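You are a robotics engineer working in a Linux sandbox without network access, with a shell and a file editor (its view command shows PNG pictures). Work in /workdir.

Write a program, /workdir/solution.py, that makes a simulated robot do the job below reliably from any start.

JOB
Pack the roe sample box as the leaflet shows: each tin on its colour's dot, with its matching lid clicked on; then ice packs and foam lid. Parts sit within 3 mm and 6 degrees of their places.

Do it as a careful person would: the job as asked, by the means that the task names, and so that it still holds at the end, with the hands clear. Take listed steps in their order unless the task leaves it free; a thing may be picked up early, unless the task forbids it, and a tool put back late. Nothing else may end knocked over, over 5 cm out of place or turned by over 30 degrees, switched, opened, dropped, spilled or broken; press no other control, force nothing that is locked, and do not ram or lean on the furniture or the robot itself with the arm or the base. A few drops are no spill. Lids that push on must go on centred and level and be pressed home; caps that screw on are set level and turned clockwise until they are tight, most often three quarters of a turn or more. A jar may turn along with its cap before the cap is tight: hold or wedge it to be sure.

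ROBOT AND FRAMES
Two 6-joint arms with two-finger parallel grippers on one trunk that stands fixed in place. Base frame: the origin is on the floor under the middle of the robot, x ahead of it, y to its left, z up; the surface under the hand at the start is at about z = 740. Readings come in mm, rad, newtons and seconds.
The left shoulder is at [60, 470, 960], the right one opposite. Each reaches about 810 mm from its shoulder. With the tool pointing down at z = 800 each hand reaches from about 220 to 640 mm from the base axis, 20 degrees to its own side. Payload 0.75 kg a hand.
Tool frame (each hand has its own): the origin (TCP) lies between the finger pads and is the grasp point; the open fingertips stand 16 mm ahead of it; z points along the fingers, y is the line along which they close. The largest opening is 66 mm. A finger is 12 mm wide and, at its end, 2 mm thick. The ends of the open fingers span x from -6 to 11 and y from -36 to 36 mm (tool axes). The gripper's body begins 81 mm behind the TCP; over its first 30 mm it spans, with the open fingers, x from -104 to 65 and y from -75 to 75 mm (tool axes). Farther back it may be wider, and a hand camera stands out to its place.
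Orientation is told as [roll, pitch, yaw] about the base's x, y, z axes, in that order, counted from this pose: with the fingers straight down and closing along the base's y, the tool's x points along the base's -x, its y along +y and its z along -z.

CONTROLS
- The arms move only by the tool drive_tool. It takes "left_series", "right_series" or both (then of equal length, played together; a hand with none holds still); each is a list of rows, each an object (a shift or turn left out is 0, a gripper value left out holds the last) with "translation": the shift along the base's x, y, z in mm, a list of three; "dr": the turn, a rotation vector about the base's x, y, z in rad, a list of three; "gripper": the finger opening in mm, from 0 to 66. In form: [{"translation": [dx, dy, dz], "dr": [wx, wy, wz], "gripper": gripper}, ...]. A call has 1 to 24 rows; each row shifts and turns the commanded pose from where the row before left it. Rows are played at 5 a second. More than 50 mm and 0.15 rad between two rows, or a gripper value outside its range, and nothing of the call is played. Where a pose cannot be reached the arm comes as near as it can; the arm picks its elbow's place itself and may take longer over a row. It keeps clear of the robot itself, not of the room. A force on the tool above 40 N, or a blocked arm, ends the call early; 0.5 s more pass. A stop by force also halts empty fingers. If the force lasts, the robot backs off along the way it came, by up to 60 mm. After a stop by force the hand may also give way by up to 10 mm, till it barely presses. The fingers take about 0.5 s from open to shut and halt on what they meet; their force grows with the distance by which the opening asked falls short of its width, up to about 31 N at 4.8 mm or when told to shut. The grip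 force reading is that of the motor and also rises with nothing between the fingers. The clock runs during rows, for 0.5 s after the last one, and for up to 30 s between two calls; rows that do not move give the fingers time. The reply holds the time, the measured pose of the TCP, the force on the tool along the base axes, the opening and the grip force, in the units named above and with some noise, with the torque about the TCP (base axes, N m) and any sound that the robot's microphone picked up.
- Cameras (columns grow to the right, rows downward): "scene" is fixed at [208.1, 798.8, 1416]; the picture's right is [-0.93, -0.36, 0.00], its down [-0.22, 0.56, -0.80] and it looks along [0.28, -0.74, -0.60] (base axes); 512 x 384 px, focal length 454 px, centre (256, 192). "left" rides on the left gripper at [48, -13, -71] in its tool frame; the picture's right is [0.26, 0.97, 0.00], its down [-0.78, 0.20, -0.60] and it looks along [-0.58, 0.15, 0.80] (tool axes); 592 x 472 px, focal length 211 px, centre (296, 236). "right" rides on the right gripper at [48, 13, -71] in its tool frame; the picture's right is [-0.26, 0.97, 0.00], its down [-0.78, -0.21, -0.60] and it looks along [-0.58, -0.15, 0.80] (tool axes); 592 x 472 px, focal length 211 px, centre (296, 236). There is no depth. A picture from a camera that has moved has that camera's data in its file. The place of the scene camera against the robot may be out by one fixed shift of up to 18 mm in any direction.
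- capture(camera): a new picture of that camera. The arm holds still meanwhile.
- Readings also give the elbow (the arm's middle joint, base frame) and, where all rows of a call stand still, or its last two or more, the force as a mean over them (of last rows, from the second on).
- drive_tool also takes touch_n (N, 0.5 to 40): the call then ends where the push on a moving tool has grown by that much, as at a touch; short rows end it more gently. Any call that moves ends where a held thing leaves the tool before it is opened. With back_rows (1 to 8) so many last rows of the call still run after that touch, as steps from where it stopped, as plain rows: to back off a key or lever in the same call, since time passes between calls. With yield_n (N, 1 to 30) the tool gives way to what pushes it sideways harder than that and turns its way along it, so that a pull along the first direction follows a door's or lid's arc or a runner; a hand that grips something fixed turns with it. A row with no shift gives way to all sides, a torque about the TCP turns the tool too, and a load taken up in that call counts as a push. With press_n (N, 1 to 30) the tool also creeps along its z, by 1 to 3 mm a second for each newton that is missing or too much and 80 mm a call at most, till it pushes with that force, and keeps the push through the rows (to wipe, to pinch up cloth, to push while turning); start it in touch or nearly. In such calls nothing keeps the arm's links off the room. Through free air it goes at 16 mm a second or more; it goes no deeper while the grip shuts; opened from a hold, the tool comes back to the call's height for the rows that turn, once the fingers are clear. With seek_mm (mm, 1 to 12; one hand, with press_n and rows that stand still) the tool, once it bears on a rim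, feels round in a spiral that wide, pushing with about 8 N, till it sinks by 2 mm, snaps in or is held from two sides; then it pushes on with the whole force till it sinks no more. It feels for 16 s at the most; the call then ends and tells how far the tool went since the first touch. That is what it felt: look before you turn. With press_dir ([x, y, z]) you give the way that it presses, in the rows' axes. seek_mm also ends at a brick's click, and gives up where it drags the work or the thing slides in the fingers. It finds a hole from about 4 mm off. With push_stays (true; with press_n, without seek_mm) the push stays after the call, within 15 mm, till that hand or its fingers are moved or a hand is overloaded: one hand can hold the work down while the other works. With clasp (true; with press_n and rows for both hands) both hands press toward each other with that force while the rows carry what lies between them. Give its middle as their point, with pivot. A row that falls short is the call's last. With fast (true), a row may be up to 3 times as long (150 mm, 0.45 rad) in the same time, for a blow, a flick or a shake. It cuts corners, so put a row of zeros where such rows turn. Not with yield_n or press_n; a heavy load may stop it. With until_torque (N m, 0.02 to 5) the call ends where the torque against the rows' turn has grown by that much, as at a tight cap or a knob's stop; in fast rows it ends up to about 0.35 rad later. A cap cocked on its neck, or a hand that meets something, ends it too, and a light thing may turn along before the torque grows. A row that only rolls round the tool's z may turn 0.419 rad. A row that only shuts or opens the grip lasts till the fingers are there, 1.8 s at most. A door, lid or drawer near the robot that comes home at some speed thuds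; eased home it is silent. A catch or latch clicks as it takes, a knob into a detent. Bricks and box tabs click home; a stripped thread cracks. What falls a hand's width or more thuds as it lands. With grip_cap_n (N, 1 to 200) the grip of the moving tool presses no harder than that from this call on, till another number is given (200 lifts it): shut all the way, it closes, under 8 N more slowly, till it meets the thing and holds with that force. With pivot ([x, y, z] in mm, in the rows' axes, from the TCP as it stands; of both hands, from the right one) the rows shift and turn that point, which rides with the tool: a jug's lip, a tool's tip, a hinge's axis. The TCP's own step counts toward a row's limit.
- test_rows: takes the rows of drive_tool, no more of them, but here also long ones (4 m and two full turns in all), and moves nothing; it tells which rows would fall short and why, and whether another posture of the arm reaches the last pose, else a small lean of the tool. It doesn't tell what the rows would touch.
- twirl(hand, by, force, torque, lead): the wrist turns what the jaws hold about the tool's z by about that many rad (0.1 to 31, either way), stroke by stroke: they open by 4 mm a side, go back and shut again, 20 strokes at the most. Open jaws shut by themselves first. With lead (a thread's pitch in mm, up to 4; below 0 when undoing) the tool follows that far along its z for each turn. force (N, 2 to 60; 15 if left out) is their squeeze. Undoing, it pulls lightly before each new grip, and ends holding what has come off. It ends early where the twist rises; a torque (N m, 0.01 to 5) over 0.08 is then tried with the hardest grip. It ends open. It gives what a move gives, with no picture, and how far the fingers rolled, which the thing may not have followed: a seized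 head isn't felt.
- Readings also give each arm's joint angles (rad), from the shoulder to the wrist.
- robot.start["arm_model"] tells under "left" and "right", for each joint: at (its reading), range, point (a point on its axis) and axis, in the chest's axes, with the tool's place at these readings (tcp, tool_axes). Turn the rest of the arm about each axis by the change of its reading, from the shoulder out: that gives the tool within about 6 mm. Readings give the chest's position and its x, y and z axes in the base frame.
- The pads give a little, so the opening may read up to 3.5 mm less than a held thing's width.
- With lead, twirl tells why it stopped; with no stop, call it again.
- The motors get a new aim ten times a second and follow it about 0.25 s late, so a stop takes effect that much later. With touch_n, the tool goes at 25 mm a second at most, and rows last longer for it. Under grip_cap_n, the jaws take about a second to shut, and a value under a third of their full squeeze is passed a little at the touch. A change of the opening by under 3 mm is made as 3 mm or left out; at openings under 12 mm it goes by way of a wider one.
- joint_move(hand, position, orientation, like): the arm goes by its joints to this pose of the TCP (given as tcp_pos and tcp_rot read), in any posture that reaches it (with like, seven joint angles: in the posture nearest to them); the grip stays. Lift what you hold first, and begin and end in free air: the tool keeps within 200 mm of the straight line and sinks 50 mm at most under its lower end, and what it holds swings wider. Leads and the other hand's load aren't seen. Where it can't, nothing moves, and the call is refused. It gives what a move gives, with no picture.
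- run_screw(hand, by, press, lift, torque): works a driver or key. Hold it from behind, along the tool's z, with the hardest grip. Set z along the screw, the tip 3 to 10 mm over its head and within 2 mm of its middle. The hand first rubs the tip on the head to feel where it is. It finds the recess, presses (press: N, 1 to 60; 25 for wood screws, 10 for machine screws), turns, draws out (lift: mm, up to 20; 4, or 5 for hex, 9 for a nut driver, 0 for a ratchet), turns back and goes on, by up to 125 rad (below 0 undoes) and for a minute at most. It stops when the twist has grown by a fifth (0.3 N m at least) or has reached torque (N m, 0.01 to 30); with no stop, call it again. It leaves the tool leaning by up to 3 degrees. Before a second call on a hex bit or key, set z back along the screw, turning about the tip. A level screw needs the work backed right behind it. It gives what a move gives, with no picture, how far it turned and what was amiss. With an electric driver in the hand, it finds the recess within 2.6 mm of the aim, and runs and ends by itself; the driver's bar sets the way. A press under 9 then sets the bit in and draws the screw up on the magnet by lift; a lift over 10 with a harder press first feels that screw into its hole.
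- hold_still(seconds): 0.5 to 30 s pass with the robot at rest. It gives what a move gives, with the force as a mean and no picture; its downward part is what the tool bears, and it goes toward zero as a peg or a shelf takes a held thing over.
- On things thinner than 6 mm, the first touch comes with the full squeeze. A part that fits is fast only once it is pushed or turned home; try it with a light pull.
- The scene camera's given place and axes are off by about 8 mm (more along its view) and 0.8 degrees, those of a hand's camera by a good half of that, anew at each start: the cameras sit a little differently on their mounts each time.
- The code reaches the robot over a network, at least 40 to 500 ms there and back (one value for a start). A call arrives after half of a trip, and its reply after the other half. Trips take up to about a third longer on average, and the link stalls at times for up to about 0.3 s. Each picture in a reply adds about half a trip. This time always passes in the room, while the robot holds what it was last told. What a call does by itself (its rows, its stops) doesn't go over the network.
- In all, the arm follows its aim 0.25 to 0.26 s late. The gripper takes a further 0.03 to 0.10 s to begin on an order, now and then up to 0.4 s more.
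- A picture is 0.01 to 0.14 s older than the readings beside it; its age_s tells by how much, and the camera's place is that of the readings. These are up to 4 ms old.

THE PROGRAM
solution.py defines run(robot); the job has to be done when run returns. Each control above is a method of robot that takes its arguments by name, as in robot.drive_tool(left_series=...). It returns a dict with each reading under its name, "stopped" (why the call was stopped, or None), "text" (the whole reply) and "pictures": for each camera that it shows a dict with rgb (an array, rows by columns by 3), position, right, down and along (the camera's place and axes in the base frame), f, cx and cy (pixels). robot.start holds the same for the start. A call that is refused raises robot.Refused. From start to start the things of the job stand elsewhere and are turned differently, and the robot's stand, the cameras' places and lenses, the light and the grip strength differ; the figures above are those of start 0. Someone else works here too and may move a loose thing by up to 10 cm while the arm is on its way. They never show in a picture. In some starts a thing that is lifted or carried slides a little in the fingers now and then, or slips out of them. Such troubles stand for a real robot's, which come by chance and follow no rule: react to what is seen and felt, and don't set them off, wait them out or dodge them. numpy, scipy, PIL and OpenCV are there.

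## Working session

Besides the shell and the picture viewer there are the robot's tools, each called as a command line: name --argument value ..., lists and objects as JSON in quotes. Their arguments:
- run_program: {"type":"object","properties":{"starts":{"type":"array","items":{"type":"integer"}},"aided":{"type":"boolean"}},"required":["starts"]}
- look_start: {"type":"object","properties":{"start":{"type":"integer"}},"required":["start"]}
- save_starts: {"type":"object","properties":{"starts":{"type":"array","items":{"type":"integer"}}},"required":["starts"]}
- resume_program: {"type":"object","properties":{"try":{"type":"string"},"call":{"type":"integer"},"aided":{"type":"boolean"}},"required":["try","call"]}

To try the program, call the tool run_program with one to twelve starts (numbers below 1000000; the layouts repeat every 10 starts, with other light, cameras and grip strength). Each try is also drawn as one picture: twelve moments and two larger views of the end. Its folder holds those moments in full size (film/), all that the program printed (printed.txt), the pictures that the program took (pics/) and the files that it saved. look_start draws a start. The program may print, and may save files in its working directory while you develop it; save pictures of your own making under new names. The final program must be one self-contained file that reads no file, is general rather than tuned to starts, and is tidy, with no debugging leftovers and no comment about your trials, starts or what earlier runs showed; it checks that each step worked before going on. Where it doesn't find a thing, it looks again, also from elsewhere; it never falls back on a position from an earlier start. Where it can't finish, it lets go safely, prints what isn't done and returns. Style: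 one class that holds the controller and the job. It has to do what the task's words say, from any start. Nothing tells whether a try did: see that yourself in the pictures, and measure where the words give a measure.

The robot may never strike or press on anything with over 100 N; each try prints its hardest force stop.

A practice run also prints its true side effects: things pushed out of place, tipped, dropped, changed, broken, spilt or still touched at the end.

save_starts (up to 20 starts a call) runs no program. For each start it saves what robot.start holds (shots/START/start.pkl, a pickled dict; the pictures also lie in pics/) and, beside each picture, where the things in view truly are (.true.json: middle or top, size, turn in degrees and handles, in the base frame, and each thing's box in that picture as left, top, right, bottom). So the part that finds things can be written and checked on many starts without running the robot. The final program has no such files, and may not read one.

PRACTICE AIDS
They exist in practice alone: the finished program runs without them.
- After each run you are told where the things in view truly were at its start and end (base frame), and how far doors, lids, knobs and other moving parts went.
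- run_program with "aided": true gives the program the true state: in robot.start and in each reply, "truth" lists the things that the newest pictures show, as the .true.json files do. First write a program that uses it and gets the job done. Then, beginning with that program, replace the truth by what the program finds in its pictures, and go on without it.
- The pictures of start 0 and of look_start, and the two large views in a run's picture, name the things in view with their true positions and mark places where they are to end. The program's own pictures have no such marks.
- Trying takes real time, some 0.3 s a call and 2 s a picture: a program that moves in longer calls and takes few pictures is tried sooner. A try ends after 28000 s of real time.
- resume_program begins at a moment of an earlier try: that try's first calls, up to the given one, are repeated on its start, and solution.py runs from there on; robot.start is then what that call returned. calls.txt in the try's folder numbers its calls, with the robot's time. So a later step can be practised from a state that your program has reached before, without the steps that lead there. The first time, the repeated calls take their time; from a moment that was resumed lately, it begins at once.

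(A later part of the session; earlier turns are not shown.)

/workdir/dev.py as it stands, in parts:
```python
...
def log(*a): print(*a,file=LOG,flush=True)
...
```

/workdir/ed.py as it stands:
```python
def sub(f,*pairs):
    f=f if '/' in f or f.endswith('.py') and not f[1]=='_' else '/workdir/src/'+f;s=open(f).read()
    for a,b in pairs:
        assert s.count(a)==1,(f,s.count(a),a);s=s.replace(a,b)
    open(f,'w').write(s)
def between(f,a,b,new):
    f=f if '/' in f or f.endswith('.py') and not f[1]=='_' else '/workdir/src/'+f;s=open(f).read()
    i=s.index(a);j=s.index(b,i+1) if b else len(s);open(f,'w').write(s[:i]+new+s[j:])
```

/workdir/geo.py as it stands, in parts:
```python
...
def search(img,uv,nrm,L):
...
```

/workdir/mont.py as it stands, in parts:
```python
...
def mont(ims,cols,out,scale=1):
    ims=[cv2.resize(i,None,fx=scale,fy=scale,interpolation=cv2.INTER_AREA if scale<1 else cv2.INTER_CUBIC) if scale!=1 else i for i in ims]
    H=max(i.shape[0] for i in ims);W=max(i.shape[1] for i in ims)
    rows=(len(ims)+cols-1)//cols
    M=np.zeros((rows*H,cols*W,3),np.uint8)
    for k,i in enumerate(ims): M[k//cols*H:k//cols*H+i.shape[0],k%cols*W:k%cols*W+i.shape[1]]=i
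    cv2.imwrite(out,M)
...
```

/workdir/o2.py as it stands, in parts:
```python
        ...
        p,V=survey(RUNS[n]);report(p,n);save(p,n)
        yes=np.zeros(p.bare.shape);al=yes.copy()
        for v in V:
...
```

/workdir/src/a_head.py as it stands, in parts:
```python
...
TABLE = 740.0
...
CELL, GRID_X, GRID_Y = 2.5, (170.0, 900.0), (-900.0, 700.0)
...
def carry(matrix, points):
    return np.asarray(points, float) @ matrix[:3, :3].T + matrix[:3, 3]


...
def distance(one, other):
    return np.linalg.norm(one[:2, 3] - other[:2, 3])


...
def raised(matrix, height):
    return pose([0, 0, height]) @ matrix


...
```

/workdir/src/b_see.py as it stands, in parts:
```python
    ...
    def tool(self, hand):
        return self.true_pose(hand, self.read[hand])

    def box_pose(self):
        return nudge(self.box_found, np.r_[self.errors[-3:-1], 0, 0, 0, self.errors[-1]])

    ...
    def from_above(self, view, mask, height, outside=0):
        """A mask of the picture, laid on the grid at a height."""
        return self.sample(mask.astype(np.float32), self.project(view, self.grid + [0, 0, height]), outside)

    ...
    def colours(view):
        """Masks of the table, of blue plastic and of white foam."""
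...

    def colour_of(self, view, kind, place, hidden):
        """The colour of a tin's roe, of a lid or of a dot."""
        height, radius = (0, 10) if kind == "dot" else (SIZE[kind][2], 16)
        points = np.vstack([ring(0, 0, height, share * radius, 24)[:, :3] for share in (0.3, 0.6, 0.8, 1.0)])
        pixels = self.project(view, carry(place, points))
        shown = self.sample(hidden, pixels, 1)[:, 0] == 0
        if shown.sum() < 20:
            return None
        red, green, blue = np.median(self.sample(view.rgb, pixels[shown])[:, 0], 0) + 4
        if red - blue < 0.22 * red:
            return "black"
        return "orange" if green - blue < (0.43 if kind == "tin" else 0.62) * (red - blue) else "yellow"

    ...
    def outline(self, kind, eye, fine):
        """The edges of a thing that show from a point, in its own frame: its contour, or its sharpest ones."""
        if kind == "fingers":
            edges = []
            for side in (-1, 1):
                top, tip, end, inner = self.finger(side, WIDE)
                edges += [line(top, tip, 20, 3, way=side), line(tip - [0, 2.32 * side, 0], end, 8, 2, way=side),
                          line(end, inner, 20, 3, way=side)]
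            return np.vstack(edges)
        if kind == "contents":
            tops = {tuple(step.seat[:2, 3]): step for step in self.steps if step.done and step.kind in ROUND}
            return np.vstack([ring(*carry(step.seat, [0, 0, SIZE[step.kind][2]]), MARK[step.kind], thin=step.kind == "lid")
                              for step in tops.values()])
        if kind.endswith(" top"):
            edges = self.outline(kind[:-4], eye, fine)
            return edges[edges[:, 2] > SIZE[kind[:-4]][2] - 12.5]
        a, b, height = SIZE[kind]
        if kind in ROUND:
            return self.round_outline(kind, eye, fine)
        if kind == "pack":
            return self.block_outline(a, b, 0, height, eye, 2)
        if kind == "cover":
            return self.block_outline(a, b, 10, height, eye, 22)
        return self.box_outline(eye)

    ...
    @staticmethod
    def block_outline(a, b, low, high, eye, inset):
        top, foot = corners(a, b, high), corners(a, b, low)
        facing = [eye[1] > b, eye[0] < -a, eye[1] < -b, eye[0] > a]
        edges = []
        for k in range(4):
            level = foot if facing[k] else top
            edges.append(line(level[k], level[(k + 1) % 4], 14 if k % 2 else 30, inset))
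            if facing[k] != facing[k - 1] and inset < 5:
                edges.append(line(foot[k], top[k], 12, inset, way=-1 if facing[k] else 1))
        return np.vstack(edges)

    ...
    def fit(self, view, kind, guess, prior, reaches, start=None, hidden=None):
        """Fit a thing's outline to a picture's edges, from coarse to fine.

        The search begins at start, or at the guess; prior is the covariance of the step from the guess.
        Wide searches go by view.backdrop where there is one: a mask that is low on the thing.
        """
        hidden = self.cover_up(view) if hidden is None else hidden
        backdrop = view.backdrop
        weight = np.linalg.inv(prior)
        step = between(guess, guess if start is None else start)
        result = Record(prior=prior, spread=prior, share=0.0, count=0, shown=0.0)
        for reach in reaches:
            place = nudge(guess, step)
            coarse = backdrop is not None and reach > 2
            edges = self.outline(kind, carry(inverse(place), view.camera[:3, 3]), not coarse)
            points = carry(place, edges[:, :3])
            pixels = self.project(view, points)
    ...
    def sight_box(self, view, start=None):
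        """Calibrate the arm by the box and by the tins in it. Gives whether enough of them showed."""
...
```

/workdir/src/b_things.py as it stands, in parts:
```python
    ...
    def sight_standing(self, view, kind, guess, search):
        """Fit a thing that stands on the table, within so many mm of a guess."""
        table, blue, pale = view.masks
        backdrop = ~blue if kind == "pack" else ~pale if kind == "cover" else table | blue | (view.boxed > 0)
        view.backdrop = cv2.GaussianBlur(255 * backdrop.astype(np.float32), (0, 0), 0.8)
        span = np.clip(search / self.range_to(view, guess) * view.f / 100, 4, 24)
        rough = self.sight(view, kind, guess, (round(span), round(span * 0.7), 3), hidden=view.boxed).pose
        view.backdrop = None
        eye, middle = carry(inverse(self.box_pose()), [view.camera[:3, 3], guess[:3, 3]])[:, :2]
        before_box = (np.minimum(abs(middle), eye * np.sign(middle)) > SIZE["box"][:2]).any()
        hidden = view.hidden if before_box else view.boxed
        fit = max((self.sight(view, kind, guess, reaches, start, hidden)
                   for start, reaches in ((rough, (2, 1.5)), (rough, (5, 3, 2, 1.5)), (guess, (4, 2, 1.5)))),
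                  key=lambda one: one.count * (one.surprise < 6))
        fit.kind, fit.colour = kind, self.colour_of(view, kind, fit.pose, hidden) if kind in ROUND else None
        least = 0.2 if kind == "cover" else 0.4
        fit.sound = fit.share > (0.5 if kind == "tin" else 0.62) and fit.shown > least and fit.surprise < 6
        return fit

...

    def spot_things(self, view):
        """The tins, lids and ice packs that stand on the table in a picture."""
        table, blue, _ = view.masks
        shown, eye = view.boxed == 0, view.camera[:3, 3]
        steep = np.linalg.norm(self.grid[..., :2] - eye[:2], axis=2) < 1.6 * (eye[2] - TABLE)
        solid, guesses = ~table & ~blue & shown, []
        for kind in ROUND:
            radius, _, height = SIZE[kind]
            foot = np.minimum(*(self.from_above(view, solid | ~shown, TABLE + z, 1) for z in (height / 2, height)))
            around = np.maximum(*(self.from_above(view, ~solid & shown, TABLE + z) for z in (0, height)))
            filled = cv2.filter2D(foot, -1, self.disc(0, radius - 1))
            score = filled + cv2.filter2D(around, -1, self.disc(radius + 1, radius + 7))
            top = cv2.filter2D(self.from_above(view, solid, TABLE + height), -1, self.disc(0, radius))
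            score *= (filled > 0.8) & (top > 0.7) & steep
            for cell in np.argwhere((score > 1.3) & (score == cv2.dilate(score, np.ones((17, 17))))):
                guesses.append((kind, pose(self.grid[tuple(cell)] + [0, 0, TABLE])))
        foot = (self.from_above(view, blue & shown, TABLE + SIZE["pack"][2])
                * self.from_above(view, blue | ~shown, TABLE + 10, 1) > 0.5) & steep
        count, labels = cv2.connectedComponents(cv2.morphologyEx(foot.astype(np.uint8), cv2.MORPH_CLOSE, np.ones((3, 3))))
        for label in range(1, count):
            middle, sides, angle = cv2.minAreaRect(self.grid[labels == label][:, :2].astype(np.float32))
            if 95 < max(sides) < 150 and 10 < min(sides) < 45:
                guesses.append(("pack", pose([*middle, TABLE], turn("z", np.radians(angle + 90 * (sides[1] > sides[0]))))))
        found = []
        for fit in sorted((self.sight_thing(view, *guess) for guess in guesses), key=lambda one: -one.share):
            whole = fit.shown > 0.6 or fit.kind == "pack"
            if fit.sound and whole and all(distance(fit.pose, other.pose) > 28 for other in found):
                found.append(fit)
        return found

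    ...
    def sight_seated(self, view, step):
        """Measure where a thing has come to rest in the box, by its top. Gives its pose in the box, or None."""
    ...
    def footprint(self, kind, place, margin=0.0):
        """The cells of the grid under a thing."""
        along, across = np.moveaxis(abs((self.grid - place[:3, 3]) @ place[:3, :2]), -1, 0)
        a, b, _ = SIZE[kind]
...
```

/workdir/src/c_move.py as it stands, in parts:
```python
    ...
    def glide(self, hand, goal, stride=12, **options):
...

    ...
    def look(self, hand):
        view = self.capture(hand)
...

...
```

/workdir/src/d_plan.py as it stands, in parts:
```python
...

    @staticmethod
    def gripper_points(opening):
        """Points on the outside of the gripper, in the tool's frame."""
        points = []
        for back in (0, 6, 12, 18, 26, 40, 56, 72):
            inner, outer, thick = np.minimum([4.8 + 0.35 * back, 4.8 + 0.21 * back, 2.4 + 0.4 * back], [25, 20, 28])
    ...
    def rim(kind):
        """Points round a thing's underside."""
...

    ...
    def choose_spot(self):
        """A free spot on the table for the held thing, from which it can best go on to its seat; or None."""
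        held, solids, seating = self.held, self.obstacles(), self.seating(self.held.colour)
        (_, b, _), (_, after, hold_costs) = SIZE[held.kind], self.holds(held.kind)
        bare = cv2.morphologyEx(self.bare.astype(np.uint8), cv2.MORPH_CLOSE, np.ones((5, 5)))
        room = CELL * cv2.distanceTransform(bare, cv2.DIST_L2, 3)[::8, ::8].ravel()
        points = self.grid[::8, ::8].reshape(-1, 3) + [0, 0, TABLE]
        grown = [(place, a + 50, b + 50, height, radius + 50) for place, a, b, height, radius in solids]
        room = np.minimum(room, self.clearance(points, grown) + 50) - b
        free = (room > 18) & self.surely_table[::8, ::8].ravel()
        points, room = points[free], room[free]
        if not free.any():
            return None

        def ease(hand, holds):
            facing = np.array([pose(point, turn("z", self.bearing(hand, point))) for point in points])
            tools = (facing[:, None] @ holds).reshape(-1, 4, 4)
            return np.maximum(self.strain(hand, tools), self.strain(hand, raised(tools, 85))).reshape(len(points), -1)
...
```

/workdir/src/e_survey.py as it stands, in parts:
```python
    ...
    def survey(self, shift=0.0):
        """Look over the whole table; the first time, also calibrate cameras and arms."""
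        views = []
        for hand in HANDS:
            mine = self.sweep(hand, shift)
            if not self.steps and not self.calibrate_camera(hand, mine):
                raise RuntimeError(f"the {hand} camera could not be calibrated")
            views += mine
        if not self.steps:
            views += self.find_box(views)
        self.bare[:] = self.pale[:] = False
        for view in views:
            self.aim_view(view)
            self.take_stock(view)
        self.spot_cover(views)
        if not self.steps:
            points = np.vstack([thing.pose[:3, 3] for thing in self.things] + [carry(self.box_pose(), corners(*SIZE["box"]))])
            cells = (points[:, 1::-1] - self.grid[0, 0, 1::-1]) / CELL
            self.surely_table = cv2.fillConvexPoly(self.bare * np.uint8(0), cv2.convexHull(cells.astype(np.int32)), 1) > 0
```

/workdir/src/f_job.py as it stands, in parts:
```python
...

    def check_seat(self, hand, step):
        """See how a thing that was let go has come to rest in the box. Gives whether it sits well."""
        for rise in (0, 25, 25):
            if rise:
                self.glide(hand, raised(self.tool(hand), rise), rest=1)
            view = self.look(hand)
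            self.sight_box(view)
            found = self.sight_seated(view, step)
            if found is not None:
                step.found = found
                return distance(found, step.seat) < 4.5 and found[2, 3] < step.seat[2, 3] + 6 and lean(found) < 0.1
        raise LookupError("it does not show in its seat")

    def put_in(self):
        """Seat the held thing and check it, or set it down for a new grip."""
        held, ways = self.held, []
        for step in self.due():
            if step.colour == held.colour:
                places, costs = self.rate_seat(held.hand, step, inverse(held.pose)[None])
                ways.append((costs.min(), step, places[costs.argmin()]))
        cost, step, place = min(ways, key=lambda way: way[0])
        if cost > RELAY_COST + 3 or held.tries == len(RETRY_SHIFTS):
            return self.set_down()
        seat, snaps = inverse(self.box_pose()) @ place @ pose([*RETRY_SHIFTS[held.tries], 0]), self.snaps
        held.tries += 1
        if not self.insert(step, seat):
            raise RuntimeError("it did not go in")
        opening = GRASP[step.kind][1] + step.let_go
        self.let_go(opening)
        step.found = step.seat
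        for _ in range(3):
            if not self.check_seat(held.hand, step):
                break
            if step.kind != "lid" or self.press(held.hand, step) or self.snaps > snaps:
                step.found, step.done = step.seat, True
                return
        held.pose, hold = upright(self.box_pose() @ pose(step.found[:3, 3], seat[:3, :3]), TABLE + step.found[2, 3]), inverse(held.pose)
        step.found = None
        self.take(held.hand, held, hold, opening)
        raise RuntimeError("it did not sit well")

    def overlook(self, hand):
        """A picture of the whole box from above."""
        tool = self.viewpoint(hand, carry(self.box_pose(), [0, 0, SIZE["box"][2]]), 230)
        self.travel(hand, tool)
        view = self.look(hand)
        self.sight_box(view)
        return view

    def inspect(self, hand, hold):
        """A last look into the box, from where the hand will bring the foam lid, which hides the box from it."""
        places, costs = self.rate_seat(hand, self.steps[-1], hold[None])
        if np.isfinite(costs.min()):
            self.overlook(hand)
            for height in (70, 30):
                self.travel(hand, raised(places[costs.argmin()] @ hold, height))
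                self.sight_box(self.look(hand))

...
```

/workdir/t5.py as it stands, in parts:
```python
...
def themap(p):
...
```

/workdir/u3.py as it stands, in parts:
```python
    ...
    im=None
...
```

run_program --starts '[1,2,5,9]' --aided true

```text
start 1: the program ran to its end; ended at 198 s after 117 calls; force stops 0; side effects: none; picture: runs/019_start1/film.png
truly, at the start (base frame, mm): orange roe tin middle [572.0, 336.0, 757.0], turned 36.0 degrees; orange roe tin middle [504.0, 60.0, 757.0], turned 20.0 degrees; black roe tin middle [404.0, 102.0, 757.0], turned 63.0 degrees; black roe tin middle [649.0, 134.0, 757.0], turned 110.0 degrees; yellow roe tin middle [462.0, 242.0, 757.0], turned 40.0 degrees; yellow roe tin middle [296.0, -46.0, 757.0], turned -145.0 degrees; small ice pack middle [323.0, -147.0, 760.0], turned -169.0 degrees; small ice pack middle [317.0, -228.0, 760.0], turned -26.0 degrees; foam box lid middle [447.0, -585.0, 762.0], turned 19.0 degrees; orange tin lid middle [274.0, 302.0, 746.0], turned 173.0 degrees; orange tin lid middle [727.0, 253.0, 746.0], turned -35.0 degrees; black tin lid middle [312.0, 210.0, 746.0], turned 11.0 degrees; black tin lid middle [301.0, 88.0, 746.0], turned -60.0 degrees; yellow tin lid middle [477.0, 371.0, 746.0], turned 169.0 degrees; yellow tin lid middle [546.0, 170.0, 746.0], turned 146.0 degrees; foam sample box middle [495.0, -150.0, 771.0], turned -90.0 degrees
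truly, at the end (base frame, mm): black roe tin middle [404.0, 102.0, 757.0], turned 63.0 degrees; yellow roe tin middle [462.0, 242.0, 757.0], turned 40.0 degrees; yellow roe tin middle [296.0, -46.0, 757.0], turned -145.0 degrees; small ice pack middle [323.0, -147.0, 760.0], turned -169.0 degrees; small ice pack middle [317.0, -228.0, 760.0], turned -26.0 degrees; foam box lid middle [497.0, -150.0, 817.0], turned 90.0 degrees; orange tin lid middle [274.0, 302.0, 746.0], turned 173.0 degrees; black tin lid middle [312.0, 210.0, 746.0], turned 11.0 degrees; black tin lid middle [301.0, 88.0, 746.0], turned -60.0 degrees; yellow tin lid middle [546.0, 170.0, 746.0], turned 146.0 degrees; foam sample box middle [496.0, -150.0, 771.0], turned -90.0 degrees

start 2: the program ran to its end; ended at 212 s after 119 calls; force stops 0; side effects: none; picture: runs/019_start2/film.png
truly, at the start (base frame, mm): orange roe tin middle [620.0, 255.0, 757.0], turned -94.0 degrees; orange roe tin middle [541.0, 172.0, 757.0], turned -134.0 degrees; black roe tin middle [466.0, 371.0, 757.0], turned -11.0 degrees; black roe tin middle [698.0, 242.0, 757.0], turned 52.0 degrees; yellow roe tin middle [534.0, 282.0, 757.0], turned 138.0 degrees; yellow roe tin middle [447.0, 177.0, 757.0], turned 24.0 degrees; small ice pack middle [308.0, -111.0, 760.0], turned -74.0 degrees; small ice pack middle [401.0, -167.0, 760.0], turned 112.0 degrees; foam box lid middle [482.0, -496.0, 762.0], turned -146.0 degrees; orange tin lid middle [364.0, 310.0, 746.0], turned -122.0 degrees; orange tin lid middle [383.0, 23.0, 746.0], turned -105.0 degrees; black tin lid middle [639.0, 405.0, 746.0], turned -14.0 degrees; black tin lid middle [330.0, 143.0, 746.0], turned 87.0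 degrees; yellow tin lid middle [447.0, 465.0, 746.0], turned -172.0 degrees; yellow tin lid middle [448.0, 265.0, 746.0], turned -86.0 degrees; foam sample box middle [545.0, -50.0, 771.0], turned -90.0 degrees
truly, at the end (base frame, mm): orange roe tin middle [620.0, 255.0, 757.0], turned -94.0 degrees; black roe tin middle [466.0, 371.0, 757.0], turned -11.0 degrees; black roe tin middle [698.0, 242.0, 757.0], turned 52.0 degrees; yellow roe tin middle [534.0, 282.0, 757.0], turned 138.0 degrees; yellow roe tin middle [447.0, 177.0, 757.0], turned 24.0 degrees; small ice pack middle [308.0, -111.0, 760.0], turned -74.0 degrees; small ice pack middle [401.0, -167.0, 760.0], turned 112.0 degrees; foam box lid middle [545.0, -52.0, 817.0], turned 90.0 degrees; orange tin lid middle [364.0, 310.0, 746.0], turned -122.0 degrees; orange tin lid middle [383.0, 23.0, 746.0], turned -105.0 degrees; black tin lid middle [639.0, 405.0, 746.0], turned -14.0 degrees; black tin lid middle [330.0, 143.0, 746.0], turned 87.0 degrees; yellow tin lid middle [447.0, 465.0, 746.0], turned -172.0 degrees; yellow tin lid middle [448.0, 265.0, 746.0], turned -86.0 degrees

start 5: the program ran to its end; ended at 203 s after 120 calls; force stops 0; side effects: none; picture: runs/019_start5/film.png
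truly, at the start (base frame, mm): orange roe tin middle [554.0, 190.0, 757.0], turned -128.0 degrees; orange roe tin middle [552.0, 105.0, 757.0], turned 6.0 degrees; black roe tin middle [715.0, 213.0, 757.0], turned 118.0 degrees; black roe tin middle [633.0, 108.0, 757.0], turned -57.0 degrees; yellow roe tin middle [638.0, 297.0, 757.0], turned -99.0 degrees; yellow roe tin middle [553.0, 304.0, 757.0], turned -24.0 degrees; small ice pack middle [318.0, -94.0, 760.0], turned -83.0 degrees; small ice pack middle [397.0, -162.0, 760.0], turned 93.0 degrees; foam box lid middle [510.0, -538.0, 762.0], turned 159.0 degrees; orange tin lid middle [338.0, 179.0, 746.0], turned 107.0 degrees; orange tin lid middle [458.0, 73.0, 746.0], turned -51.0 degrees; black tin lid middle [446.0, 325.0, 746.0], turned 176.0 degrees; black tin lid middle [333.0, 31.0, 746.0], turned -32.0 degrees; yellow tin lid middle [355.0, 309.0, 746.0], turned -107.0 degrees; yellow tin lid middle [443.0, 161.0, 746.0], turned -14.0 degrees; foam sample box middle [545.0, -150.0, 771.0], turned -90.0 degrees
truly, at the end (base frame, mm): orange roe tin middle [554.0, 190.0, 757.0], turned -128.0 degrees; orange roe tin middle [552.0, 105.0, 757.0], turned 6.0 degrees; black roe tin middle [715.0, 213.0, 757.0], turned 118.0 degrees; black roe tin middle [633.0, 108.0, 757.0], turned -57.0 degrees; yellow roe tin middle [638.0, 297.0, 757.0], turned -99.0 degrees; yellow roe tin middle [553.0, 304.0, 757.0], turned -24.0 degrees; small ice pack middle [318.0, -94.0, 760.0], turned -83.0 degrees; small ice pack middle [397.0, -162.0, 760.0], turned 93.0 degrees; foam box lid middle [546.0, -151.0, 817.0], turned -90.0 degrees; orange tin lid middle [338.0, 179.0, 746.0], turned 107.0 degrees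; orange tin lid middle [458.0, 73.0, 746.0], turned -51.0 degrees; black tin lid middle [446.0, 325.0, 746.0], turned 176.0 degrees; black tin lid middle [333.0, 31.0, 746.0], turned -32.0 degrees; yellow tin lid middle [355.0, 309.0, 746.0], turned -107.0 degrees; yellow tin lid middle [443.0, 161.0, 746.0], turned -14.0 degrees; foam sample box middle [545.0, -150.0, 771.0], turned -90.0 degrees

start 9: the program ran to its end; ended at 211 s after 118 calls; force stops 0; side effects: none; picture: runs/019_start9/film.png
truly, at the start (base frame, mm): orange roe tin middle [435.0, 111.0, 757.0], turned -158.0 degrees; orange roe tin middle [637.0, 232.0, 757.0], turned -116.0 degrees; black roe tin middle [699.0, 350.0, 757.0], turned -59.0 degrees; black roe tin middle [603.0, 98.0, 757.0], turned 178.0 degrees; yellow roe tin middle [423.0, 319.0, 757.0], turned 157.0 degrees; yellow roe tin middle [675.0, 75.0, 757.0], turned -161.0 degrees; small ice pack middle [361.0, -97.0, 760.0], turned -166.0 degrees; small ice pack middle [365.0, -285.0, 760.0], turned -159.0 degrees; foam box lid middle [527.0, -529.0, 762.0], turned 162.0 degrees; orange tin lid middle [354.0, 3.0, 746.0], turned -60.0 degrees; orange tin lid middle [361.0, 200.0, 746.0], turned 10.0 degrees; black tin lid middle [457.0, 230.0, 746.0], turned -132.0 degrees; black tin lid middle [341.0, 84.0, 746.0], turned -5.0 degrees; yellow tin lid middle [338.0, 348.0, 746.0], turned -58.0 degrees; yellow tin lid middle [521.0, 85.0, 746.0], turned 0.0 degrees; foam sample box middle [545.0, -150.0, 771.0], turned -90.0 degrees
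truly, at the end (base frame, mm): orange roe tin middle [435.0, 111.0, 757.0], turned -158.0 degrees; yellow roe tin middle [423.0, 319.0, 757.0], turned 157.0 degrees; small ice pack middle [361.0, -97.0, 760.0], turned -166.0 degrees; small ice pack middle [365.0, -285.0, 760.0], turned -159.0 degrees; foam box lid middle [545.0, -151.0, 817.0], turned -90.0 degrees; orange tin lid middle [354.0, 3.0, 746.0], turned -60.0 degrees; orange tin lid middle [361.0, 200.0, 746.0], turned 10.0 degrees; black tin lid middle [457.0, 230.0, 746.0], turned -132.0 degrees; black tin lid middle [341.0, 84.0, 746.0], turned -5.0 degrees; yellow tin lid middle [338.0, 348.0, 746.0], turned -58.0 degrees; foam sample box middle [545.0, -151.0, 771.0], turned -90.0 degrees
```

```bash
cd /workdir && for n in 1 2 5 9; do echo == $n; sed -n '/grip/,$p' runs/019_start$n/log.txt | cut -c1-190; done; python3 u3.py 019_start1 99 115 019_start9 100 116
```

```text
== 1
96 grip 6.2 25.2
96 insert cover [0. 0.] right
98   heldfit [-0.1 -0.5  0.5  0.5 -0.5 -0.1] 25.2 6.6
98   align False box 0.00/0 cont - held 0.92/23 rel(rad,tan,z) [-1.2 13.3 53. ] lean 0.7 yaw 0.3 inhand [ 4.1 -0.  45.4] est-true [-0.   0.9 -1. ]
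100   heldfit [-0.1 -0.4  0.5  0.5 -0.5 -0.2] 25.2 6.6
100   align False box 0.00/0 cont - held 0.96/24 rel(rad,tan,z) [ 2.2  6.1 35.9] lean 0.7 yaw -0.2 inhand [ 4.1 -0.  45.4] est-true [ 1.1  1.2 -1.1]
101   sink [ 0.7  0.3  0.9 -0.  -0.6 -0.3] F[2. 3. 4.] op25.2  
102   sink [-0.3 -0.9 -0.8 -0.1 -0.4 -0.2] F[-1.  0.  3.] op25.2  
103   sink [-1.3 -0.6 -0.1 -0.3 -0.1 -0.1] F[-3. -2.  4.] op25.2  
104   heldfit [-0.1 -0.4  0.5  0.5 -0.5 -0.2] 25.2 6.3
104   align False box 0.00/0 cont - held 0.92/23 rel(rad,tan,z) [-2.2  3.3 17.9] lean 0.4 yaw -0.2 inhand [ 4.1 -0.  45.4] est-true [ 0.3  1.3 -0.1]
105   sink [-2.3 -0.6 -2.6 -0.6  0.3 -0.2] F[-13.  -7.   1.] op25.2  
106   sink [ 0.7  0.3 -0.5 -0.4  0.1 -0.2] F[-15. -10.  -0.] op25.2  
107   sink [ 1.7  0.5  2.1 -0.4  0.  -0.1] F[-3. -1.  3.] op25.2  
108   heldfit [ 0.  -0.4  0.5  0.5 -0.6 -0. ] 25.2 6.7
108   align False box 0.00/0 cont - held 0.96/24 rel(rad,tan,z) [ 1.  -0.4 10.3] lean 0.4 yaw -0.1 inhand [ 4.1 -0.  45.4] est-true [ 0.1  1.3 -0.7]
109   sink [ 3.2  1.9  2.1 -0.1 -0.4 -0.1] F[3. 2. 4.] op25.2  
110   sink [-0.5 -0.3  0.7 -0.1 -0.4  0.1] F[3. 2. 5.] op25.2  
110   insert True
113   sight_seated box - top 1.00/36 [-0.7  2.  -0.5 -0.   0.1  0.1] est-true [ 1.   0.7 -0.5]
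115   sight_seated box 0.00/0 top 1.00/53 [-0.4  1.6 -1.3 -0.2 -0.1 -0.1] est-true [ 0.6  0.4 -1.3]
== 2
97 grip 6.9 25.2
97 insert cover [0. 0.] right
97   detour 80
100   heldfit [-1.  -0.1  1.2  0.2 -0.  -0.3] 25.2 6.7
100   align False box 0.00/0 cont - held 0.93/25 rel(rad,tan,z) [ 1.2 12.3 51.9] lean 1.2 yaw 0.4 inhand [-17.9  -0.   37.3] est-true [-0.4  1.  -0.1]
102   heldfit [-1.  -0.1  1.2  0.2 -0.  -0.3] 25.2 6.6
102   align False box 0.00/0 cont - held 0.93/25 rel(rad,tan,z) [ 2.   7.5 35.8] lean 0.3 yaw -0.1 inhand [-17.9  -0.   37.3] est-true [-0.5  1.9 -0.2]
103   sink [0.2 1.3 0.6 0.1 0.3 0.1] F[1. 0. 4.] op25.2  
104   sink [ 0.9 -0.6  0.2  0.   0.2 -0.1] F[2. 1. 4.] op25.2  
105   sink [-0.7  0.  -0.2  0.1  0.2 -0. ] F[1. 2. 4.] op25.2  
106   heldfit [-0.9 -0.1  1.1  0.2 -0.1 -0.3] 25.2 6.6
106   align False box 0.00/0 cont - held 0.96/26 rel(rad,tan,z) [-0.   3.8 17.8] lean 0.2 yaw 0.0 inhand [-17.9  -0.   37.3] est-true [-0.5  1.8 -0.2]
107   sink [-0.8 -0.8 -1.7 -0.   0.4 -0. ] F[-4. -3.  3.] op25.2  
108   sink [-1.5 -0.4 -2.2 -0.2  0.6 -0.1] F[-15.  -8.   3.] op25.2  
109   sink [ 0.3 -0.2 -0.3 -0.2  0.5 -0.2] F[-17. -10.   1.] op25.2  
110   heldfit [-1.  -0.1  1.1  0.2 -0.  -0.2] 25.2 7.2
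110   align False box 0.00/0 cont - held 0.96/26 rel(rad,tan,z) [-0.1 -0.4  7.5] lean 0.6 yaw -0.2 inhand [-17.9  -0.   37.3] est-true [ 0.2  1.7 -0.5]
111   sink [ 0.   0.1  2.  -0.2  0.7  0.1] F[-13.  -8.   3.] op25.2  
112   sink [ 0.2  0.1  0.2 -0.2  0.6  0. ] F[-15.  -9.   3.] op25.2  
112   insert True
115   sight_seated box - top 1.00/49 [ 1.   0.1 -0.6  0.1 -0.2  0.5] est-true [ 0.1 -0.  -0.6]
115   detour 80
117   sight_seated box 0.00/0 top 0.99/70 [ 1.5  0.8 -0.3  0.1 -0.1  0.4] est-true [ 0.8 -0.5 -0.3]
== 5
97 grip 5.9 25.2
97 insert cover [0. 0.] right
99   heldfit [ 0.2  0.1  0.5 -0.2 -0.6 -0.1] 25.2 5.6
99   align False box 0.00/0 cont - held 0.90/26 rel(rad,tan,z) [ 1.1 14.1 54.7] lean 0.9 yaw 0.6 inhand [ 9.3 -0.  43.2] est-true [-0.3  2.1 -0.3]
101   heldfit [ 0.   0.1  0.6 -0.2 -0.6 -0.2] 25.2 6.2
101   align False box 0.00/0 cont - held 0.97/28 rel(rad,tan,z) [ 0.7  4.4 33.7] lean 0.1 yaw -0.3 inhand [ 9.3 -0.  43.2] est-true [ 0.   2.  -0.3]
103   heldfit [-0.   0.   0.6 -0.2 -0.6 -0.2] 25.2 5.4
103   align False box 0.00/0 cont - held 0.90/26 rel(rad,tan,z) [ 0.6  9.1 36.7] lean 0.1 yaw 0.2 inhand [ 9.3 -0.  43.2] est-true [ 0.3  1.8 -0.3]
104   sink [ 0.5  3.2  4.   0.2 -0.2  0.3] F[-1. -0.  3.] op25.2  
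105   sink [ 1.5 -0.3  1.4  0.1 -0.5  0.1] F[2. 1. 4.] op25.2  
106   sink [-1.1  0.2 -0.2  0.1 -0.5  0.1] F[2. 1. 4.] op25.2  
107   heldfit [ 0.3  0.   0.4 -0.3 -0.6 -0.3] 25.2 6.3
107   align False box 0.00/0 cont - held 0.93/27 rel(rad,tan,z) [-1.2  3.8 17.8] lean 0.5 yaw 0.1 inhand [ 9.3 -0.  43.2] est-true [-0.1  1.5 -0.2]
108   sink [-1.5 -1.  -2.  -0.  -0.1  0.1] F[-8. -4.  2.] op25.2  
109   sink [-0.6 -0.3 -0.6 -0.  -0.1  0. ] F[-14.  -7.   0.] op25.2  
110   sink [-0.1  0.2 -1.2 -0.1  0.   0.1] F[-15.  -7.   1.] op25.2  
111   heldfit [ 0.3 -0.   0.4 -0.2 -0.6 -0.2] 25.2 5.8
111   align False box 0.00/0 cont - held 0.90/26 rel(rad,tan,z) [-0.5 -0.1  6.8] lean 0.3 yaw 0.1 inhand [ 9.3 -0.  43.2] est-true [ 0.6  1.6 -0.2]
112   sink [ 1.5  0.8  3.3 -0.  -0.2  0. ] F[-7. -3.  3.] op25.2  
113   sink [ 0.7  0.8  1.5  0.1 -0.3  0. ] F[-2. -2.  4.] op25.2  
113   insert True
116   sight_seated box - top 1.00/37 [ 0.1  1.2 -0.7  0.1 -0.   0. ] est-true [ 0.2  0.9 -0.7]
118   sight_seated box 0.00/0 top 1.00/54 [ 0.5  0.8 -0.8 -0.2 -0.2 -0.2] est-true [-0.2  0.5 -0.8]
== 9
97 grip 6.8 25.2
97 insert cover [0. 0.] right
97   detour 40
99   heldfit [ 0.1 -0.1  1.   0.5 -0.6  0.2] 25.2 6.3
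99   align False box 0.00/0 cont - held 0.96/24 rel(rad,tan,z) [ 3.  16.3 53.8] lean 1.0 yaw 0.2 inhand [10.2  0.  44.3] est-true [-0.9  0.1 -0.2]
101   heldfit [-0.2 -0.2  0.8  0.5 -0.5  0. ] 25.2 6.5
101   align False box 0.00/0 cont - held 0.92/23 rel(rad,tan,z) [-1.9  8.2 29.9] lean 0.6 yaw -0.2 inhand [10.2  0.  44.3] est-true [-0.2 -0.3 -1.1]
102   sink [-1.2 -0.8  3.1 -0.2  0.3 -0.2] F[-5. -2. -4.] op25.2  
103   sink [ 1.8 -1.   9.4  0.  -0.3 -0.1] F[-6. -2.  1.] op25.2  
104   sink [ 1.9  0.8  5.6  0.4 -1.1  0.2] F[2. 1. 4.] op25.2  
105   heldfit [-0.2 -0.2  0.8  0.5 -0.5  0. ] 25.2 6.2
105   align False box 0.00/0 cont - held 0.92/23 rel(rad,tan,z) [ 3.3  2.8 23.8] lean 1.2 yaw 0.2 inhand [10.2  0.  44.3] est-true [ 0.2  0.2 -0.2]
106   sink [-0.8 -0.4 -1.2  0.4 -1.   0.5] F[2. 1. 5.] op25.2  
107   sink [-1.1 -0.3  0.3  0.3 -1.   0.4] F[-3. -1.  2.] op25.2  
108   sink [-1.  -1.8 -0.2  0.1 -0.8  0.5] F[-4. -2.  4.] op25.2  
109   heldfit [-0.2 -0.2  0.8  0.5 -0.5  0. ] 25.2 6.4
109   align False box 0.00/0 cont - held 0.92/23 rel(rad,tan,z) [-0.7 -0.7  8.2] lean 0.8 yaw 0.4 inhand [10.2  0.  44.3] est-true [-0.2  1.  -0.8]
110   sink [-0.2 -1.1 -0.8  0.2 -0.6  0.2] F[-8. -3.  3.] op25.4  
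111   sink [-0.  -0.  -0.4  0.2 -0.6  0. ] F[-9. -5.  3.] op25.2  
111   insert True
114   sight_seated box - top 1.00/35 [ 0.4 -0.  -0.6  0.   0.   0.2] est-true [ 0.  -0.4 -0.6]
116   sight_seated box 0.00/0 top 1.00/55 [ 1.5 -0.2 -1.2 -0.1 -0.2  0.2] est-true [-0.2 -1.5 -1.2]
```

```bash
cd /workdir && python3 u3.py 019_start1 98 113 019_start2 115 019_start9 114
```

```text
(no output)
```

View /workdir/v/a.png

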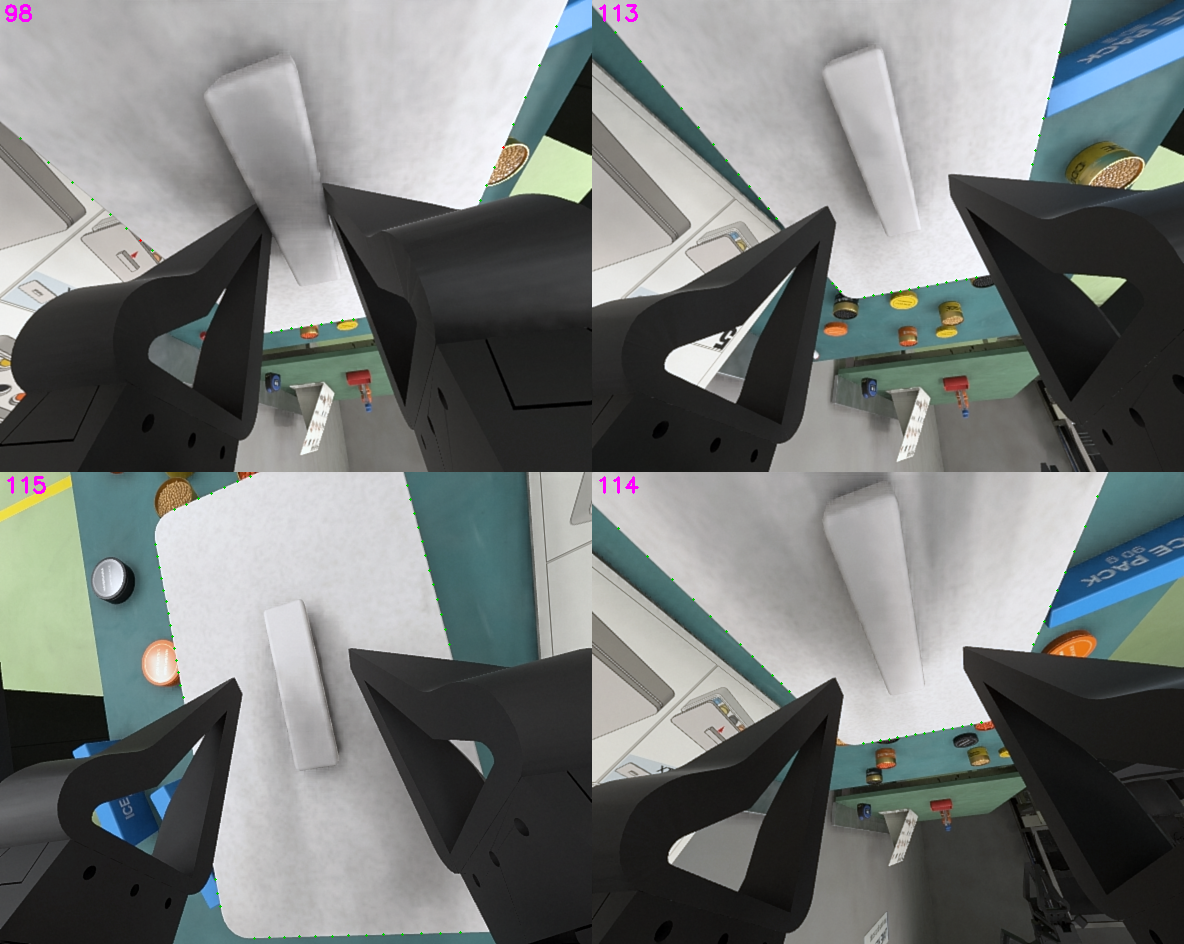

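```bash
cd /workdir && python3 - <<'E'
import glob,re,numpy as np
np.set_printoptions(suppress=True,linewidth=200,precision=1)
R={}
for f in sorted(glob.glob('runs/01[56]*/log.txt')):
    k=None
    for l in open(f):
        w=l.split()
        if len(w)>2 and w[1]=='insert' and w[2] in('tin','lid','pack','cover'): k=w[2]
        if 'sight_seated' in l:
            m=re.search(r'top \S+ \[([^\]]*)\]',l)
            if m: R.setdefault(k,[]).append((np.array(m.group(1).split(),float),f[5:15],l.strip()))
            else: print('none',k,f[5:15],l.strip())
for k,v in R.items():
    a=np.array([x[0] for x in v]);top=a[:,2]+np.radians(np.hypot(a[:,3],a[:,4]))*{'tin':23,'lid':26,'pack':60,'cover':163}[k]
    print(k,len(a),'top',np.sort(top)[-8:],'dist',np.sort(np.hypot(a[:,0],a[:,1]))[-5:],'lean',np.sort(np.hypot(a[:,3],a[:,4]))[-5:])
for x in R['pack']: print(x[1],x[2])
E
python3 u3.py 016_start1 685 646 015_start7 617 016_start5 732
```

```text
tin 51 top [1.5 1.7 1.7 1.9 2.6 3.8 4.6 5.6] dist [1.7 1.8 1.8 2.2 2.7] lean [1.5 1.6 1.7 2.7 3.7]
lid 49 top [2.5 2.6 2.6 2.6 2.6 2.8 2.8 2.8] dist [1.4 1.5 1.6 2.7 3.2] lean [0.9 0.9 1.  1.  1. ]
pack 16 top [-0.1 -0.1  0.   2.5  3.3  3.5  5.2  9.8] dist [1.4 1.6 1.9 2.  2.5] lean [1.8 1.8 1.9 2.5 3.5]
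cover 4 top [-3.1 -3.   1.3  7.1] dist [3.5 3.9 4.6 6.5] lean [0.4 0.7 1.2 1.7]
015_start0 614   sight_seated box 1.00/25 top 0.89/56 [ 0.6 -2.4 -1.4 -0.6  0.8  0.1] est-true [-0.4 -0.6 -1.4]
015_start0 644   sight_seated box 0.84/36 top 1.00/44 [-1.4 -0.7 -1.2 -0.4 -0.7  0.4] est-true [ 0.1  1.4 -1.2]
015_start4 589   sight_seated box 1.00/26 top 0.95/84 [ 0.3  0.7 -0.8  0.3  0.1 -0.3] est-true [ 0.5 -0.3 -0.8]
015_start4 619   sight_seated box 0.92/33 top 0.90/79 [-0.7  1.  -0.9 -0.1  0.8 -0.2] est-true [ 1.9 -0.3 -0.9]
015_start7 585   sight_seated box 0.85/28 top 0.98/65 [ 0.  -0.2  1.3 -1.8 -0.6 -1. ] est-true [-2.8 -0.   1.3]
015_start7 618   sight_seated box 0.79/37 top 0.98/51 [-0.1  0.5 -0.7 -0.5 -0.2  0.6] est-true [ 2.9  0.1 -0.7]
016_start1 652   sight_seated box 1.00/24 top 0.99/86 [ 0.1 -0.6 -0.3 -0.3 -0.1  0. ] est-true [-1.1  0.9 -0.3]
016_start1 685   sight_seated box 1.00/32 top 0.81/71 [ 1.3  0.5  6.1  3.5  0.1 -0.5] est-true [ 2.1 -1.3  6.1]
016_start1 733   sight_seated box 1.00/32 top 0.94/62 [ 0.7 -1.2 -1.6 -1.2  0.   0.2] est-true [ 0.1 -0.7 -1.6]
016_start2 618   sight_seated box 0.77/30 top 0.97/69 [ 0.1 -0.9  0.6 -1.6 -0.9 -0.3] est-true [-0.2 -0.1  0.6]
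016_start2 671   sight_seated box 0.84/38 top 0.75/58 [ 1.1  0.5  2.7  0.8  0.1 -0.1] est-true [ 0.9 -1.1  2.7]
016_start3 533   sight_seated box 0.84/32 top 0.81/67 [-0.5  1.8  2.6  2.5 -0.1  0.4] est-true [0.8 0.5 2.6]
016_start5 701   sight_seated box 0.88/30 top 0.95/63 [ 0.5  1.  -2.6  1.8 -0.  -0.2] est-true [ 1.3 -0.5 -2.6]
016_start5 733   sight_seated box 0.87/55 top 0.96/46 [-0.9 -0.1 -0.9 -0.6  0.2  0.2] est-true [ 0.5  0.9 -0.9]
016_start9 718   sight_seated box 1.00/27 top 0.89/78 [-0.   2.  -2.5  1.6  0.5  0.3] est-true [ 1.5  0.  -2.5]
016_start9 748   sight_seated box 0.81/44 top 0.84/69 [-0.1  0.7 -1.1 -0.6 -0.1  0.2] est-true [ 0.5  0.1 -1.1]
```

View /workdir/v/a.png

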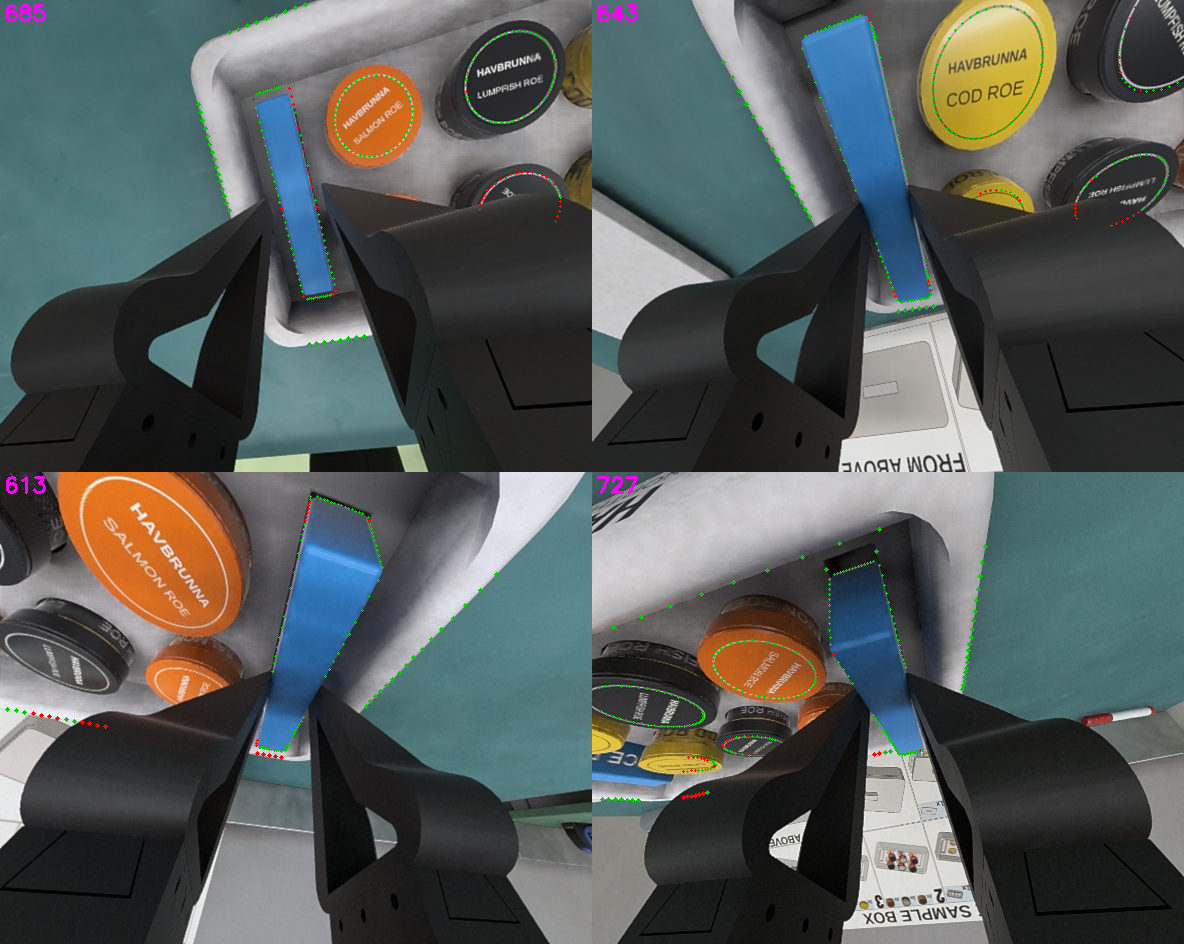

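```bash
cd /workdir && cat > /tmp/e.py <<'E'
from ed import *
between('f_job.py','    def overlook(self','    def inspect(self','')
sub('f_job.py',('            self.overlook(hand)\n',''))
between('f_job.py','    def check_seat(self','    def put_in(self','''    def check_seat(self, hand, step):
        """See how a thing that was let go has come to rest in the box. Gives whether it sits well."""
        seen = False
        for rise in (0, 25, 25):
            if rise:
                self.glide(hand, raised(self.tool(hand), rise), rest=1)
            view = self.look(hand)
            self.sight_box(view)
            found = self.sight_seated(view, step)
            if found is not None:
                step.found, seen = found, True
                proud = carry(found, self.rim(step.kind))[:, 2].max() - step.seat[2, 3]
                if distance(found, step.seat) < 4.5 and proud < step.gate / 2:
                    return True
        if not seen:
            raise LookupError("it does not show in its seat")
        return False

''')
sub('b_see.py',('return self.block_outline(a, b, 0, height, eye, 2)','return self.block_outline(a, b, 0, height, eye, 2, (30, 14))'),
 ('return self.block_outline(a, b, 10, height, eye, 22)','return self.block_outline(a, b, 10, height, eye, 22, (60, 32))'),
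 ('def block_outline(a, b, low, high, eye, inset):','def block_outline(a, b, low, high, eye, inset, counts):'),
 ('14 if k % 2 else 30, inset','counts[k % 2], inset'),
 ('''    def colour_of(self''','''    @staticmethod
    def soften(mask):
        return cv2.GaussianBlur(255 * mask.astype(np.float32), (0, 0), 0.8)

    def colour_of(self'''),
 ('''        backdrop = view.backdrop
''','''        backdrop = self.soften(~self.colours(view)[1]) if kind.startswith("pack") else view.backdrop
'''),
 ('Wide searches go by view.backdrop where there is one: a mask that is low on the thing.','Wide searches go by a mask that is low on the thing: by an ice pack\'s blue, or by view.backdrop if there is one.'))
sub('b_things.py',('''        backdrop = ~blue if kind == "pack" else ~pale if kind == "cover" else table | blue | (view.boxed > 0)
        view.backdrop = cv2.GaussianBlur(255 * backdrop.astype(np.float32), (0, 0), 0.8)
''','''        view.backdrop = self.soften(~pale if kind == "cover" else table | blue | (view.boxed > 0))
'''),
('''        steep = np.linalg.norm(self.grid[..., :2] - eye[:2], axis=2) < 1.6 * (eye[2] - TABLE)
''','''        steep = self.below(view, 1.6)
'''),('shown, eye = view.boxed == 0, view.camera[:3, 3]','shown = view.boxed == 0'),
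('''    def spot_things(self''','''    def below(self, view, slant):
        """The cells of the grid that a camera sees steeply."""
        eye = view.camera[:3, 3]
        return np.linalg.norm(self.grid[..., :2] - eye[:2], axis=2) < slant * (eye[2] - TABLE)

    def spot_table(self, views):
        """The part of the grid that is surely table: what most steep views agree on, and all between."""
        ayes, votes = np.zeros((2, *self.bare.shape))
        for view in views:
            shown = self.below(view, 0.9) & (self.from_above(view, view.boxed == 0, TABLE) > 0.5)
            ayes += shown & (self.from_above(view, view.masks[0], TABLE) > 0.5)
            votes += shown
        agreed = ((ayes >= 2) & (ayes > 0.7 * votes)).astype(np.uint8)
        agreed = cv2.morphologyEx(agreed, cv2.MORPH_OPEN, np.ones((9, 9))) | self.footprint("box", self.box_pose(), 40)
        labels = cv2.connectedComponents(agreed)[1]
        largest = labels == 1 + np.bincount(labels.ravel())[1:].argmax()
        return cv2.fillConvexPoly(0 * agreed, cv2.convexHull(cv2.findNonZero(largest.astype(np.uint8))), 1) > 0

    def spot_things(self'''))
between('e_survey.py','''        if not self.steps:
            points = np.vstack''',None,'''        self.table = self.spot_table(views)
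''')
sub('d_plan.py',('''        room = CELL * cv2.distanceTransform(bare, cv2.DIST_L2, 3)[::8, ::8].ravel()
''','''        room = CELL * cv2.distanceTransform(bare & self.table, cv2.DIST_L2, 3)[::8, ::8].ravel()
'''),('free = (room > 18) & self.surely_table[::8, ::8].ravel()','free = room > 18'))
between('o2.py','        yes=np.zeros',None,'''        im=themap(p).copy();m=p.table[::-1,::-1];im[m&(im==[120,0,0]).all(2)]=(255,160,0);e=m^cv2.erode(m.astype(np.uint8),np.ones((3,3))).astype(bool);im[e]=(0,0,255);ims.append(im)
        cv2.imwrite('v/map_%d.png'%n,im)
''')
E
PYTHONPATH=/workdir python3 /tmp/e.py && export OMP_NUM_THREADS=1 && (python3 o2.py 0 1 2 3 4 > /tmp/a1.txt 2>&1 & python3 o2.py 5 6 7 8 9 > /tmp/a2.txt 2>&1; wait) ; cat /tmp/a1.txt /tmp/a2.txt; python3 -c "
import cv2
from mont import mont
mont([cv2.imread('v/map_%d.png'%n) for n in range(10)],2,'v/a.png',1)"
```

```text
0 15  l1 t3 t1 t1 l0 t3 p1/0 t1 l1 l1 t2 l1 l1 p1/1 c0/0 MISSING []
1 15  l1 l1 t1 l2 t2 t1 t3 l1 t1 t1 l1 p1/0 l1 p0/0 c1/-0 MISSING []
2 15  t5 t1 l1 t2 l1 t1 t0 l1 l0 t2 l2 l2 p1/0 p2/1 c1/-0 MISSING []
3 15  l2 t1 t1 t1 t1 t1 l1 l2 l1 l1 p0/0 l1 p2/-1 t1 c2/0 MISSING []
4 15  t2 t2 l2 t1 t1 l1 l1 t1 l1 l1 l1 p0/-0 t2 p4/0 c6/0 MISSING []
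5 15  t2 t2 t1 t1 l1 t4 l0 t1 l1 l2 l1 l1 p2/-0 p1/-1 c1/-0 MISSING []
6 15  t2 l0 t2 l2 t2 t2 t1 l1 l0 l2 l2 t1 p1/-1 p1/0 c0/-0 MISSING []
7 15  l1 t2 t1 l0 t1 t0 l0 t3 t1 l1 l1 l2 p0/0 p2/-0 c3/0 MISSING []
8 15  l0 t1 t2 t1 l2 l2 t0 [BAD orange roe tin [410. 355.] w0.004 near orange roe tin 27] l2 l1 t2 p0/-0 p2/-0 l2 c1/-0 MISSING [('orange roe tin', [421.0, 380.0])]
9 15  t1 t1 t2 t3 l0 l1 l2 l1 t2 t1 p1/1 l2 l1 p4/0 c1/-0 MISSING []
```

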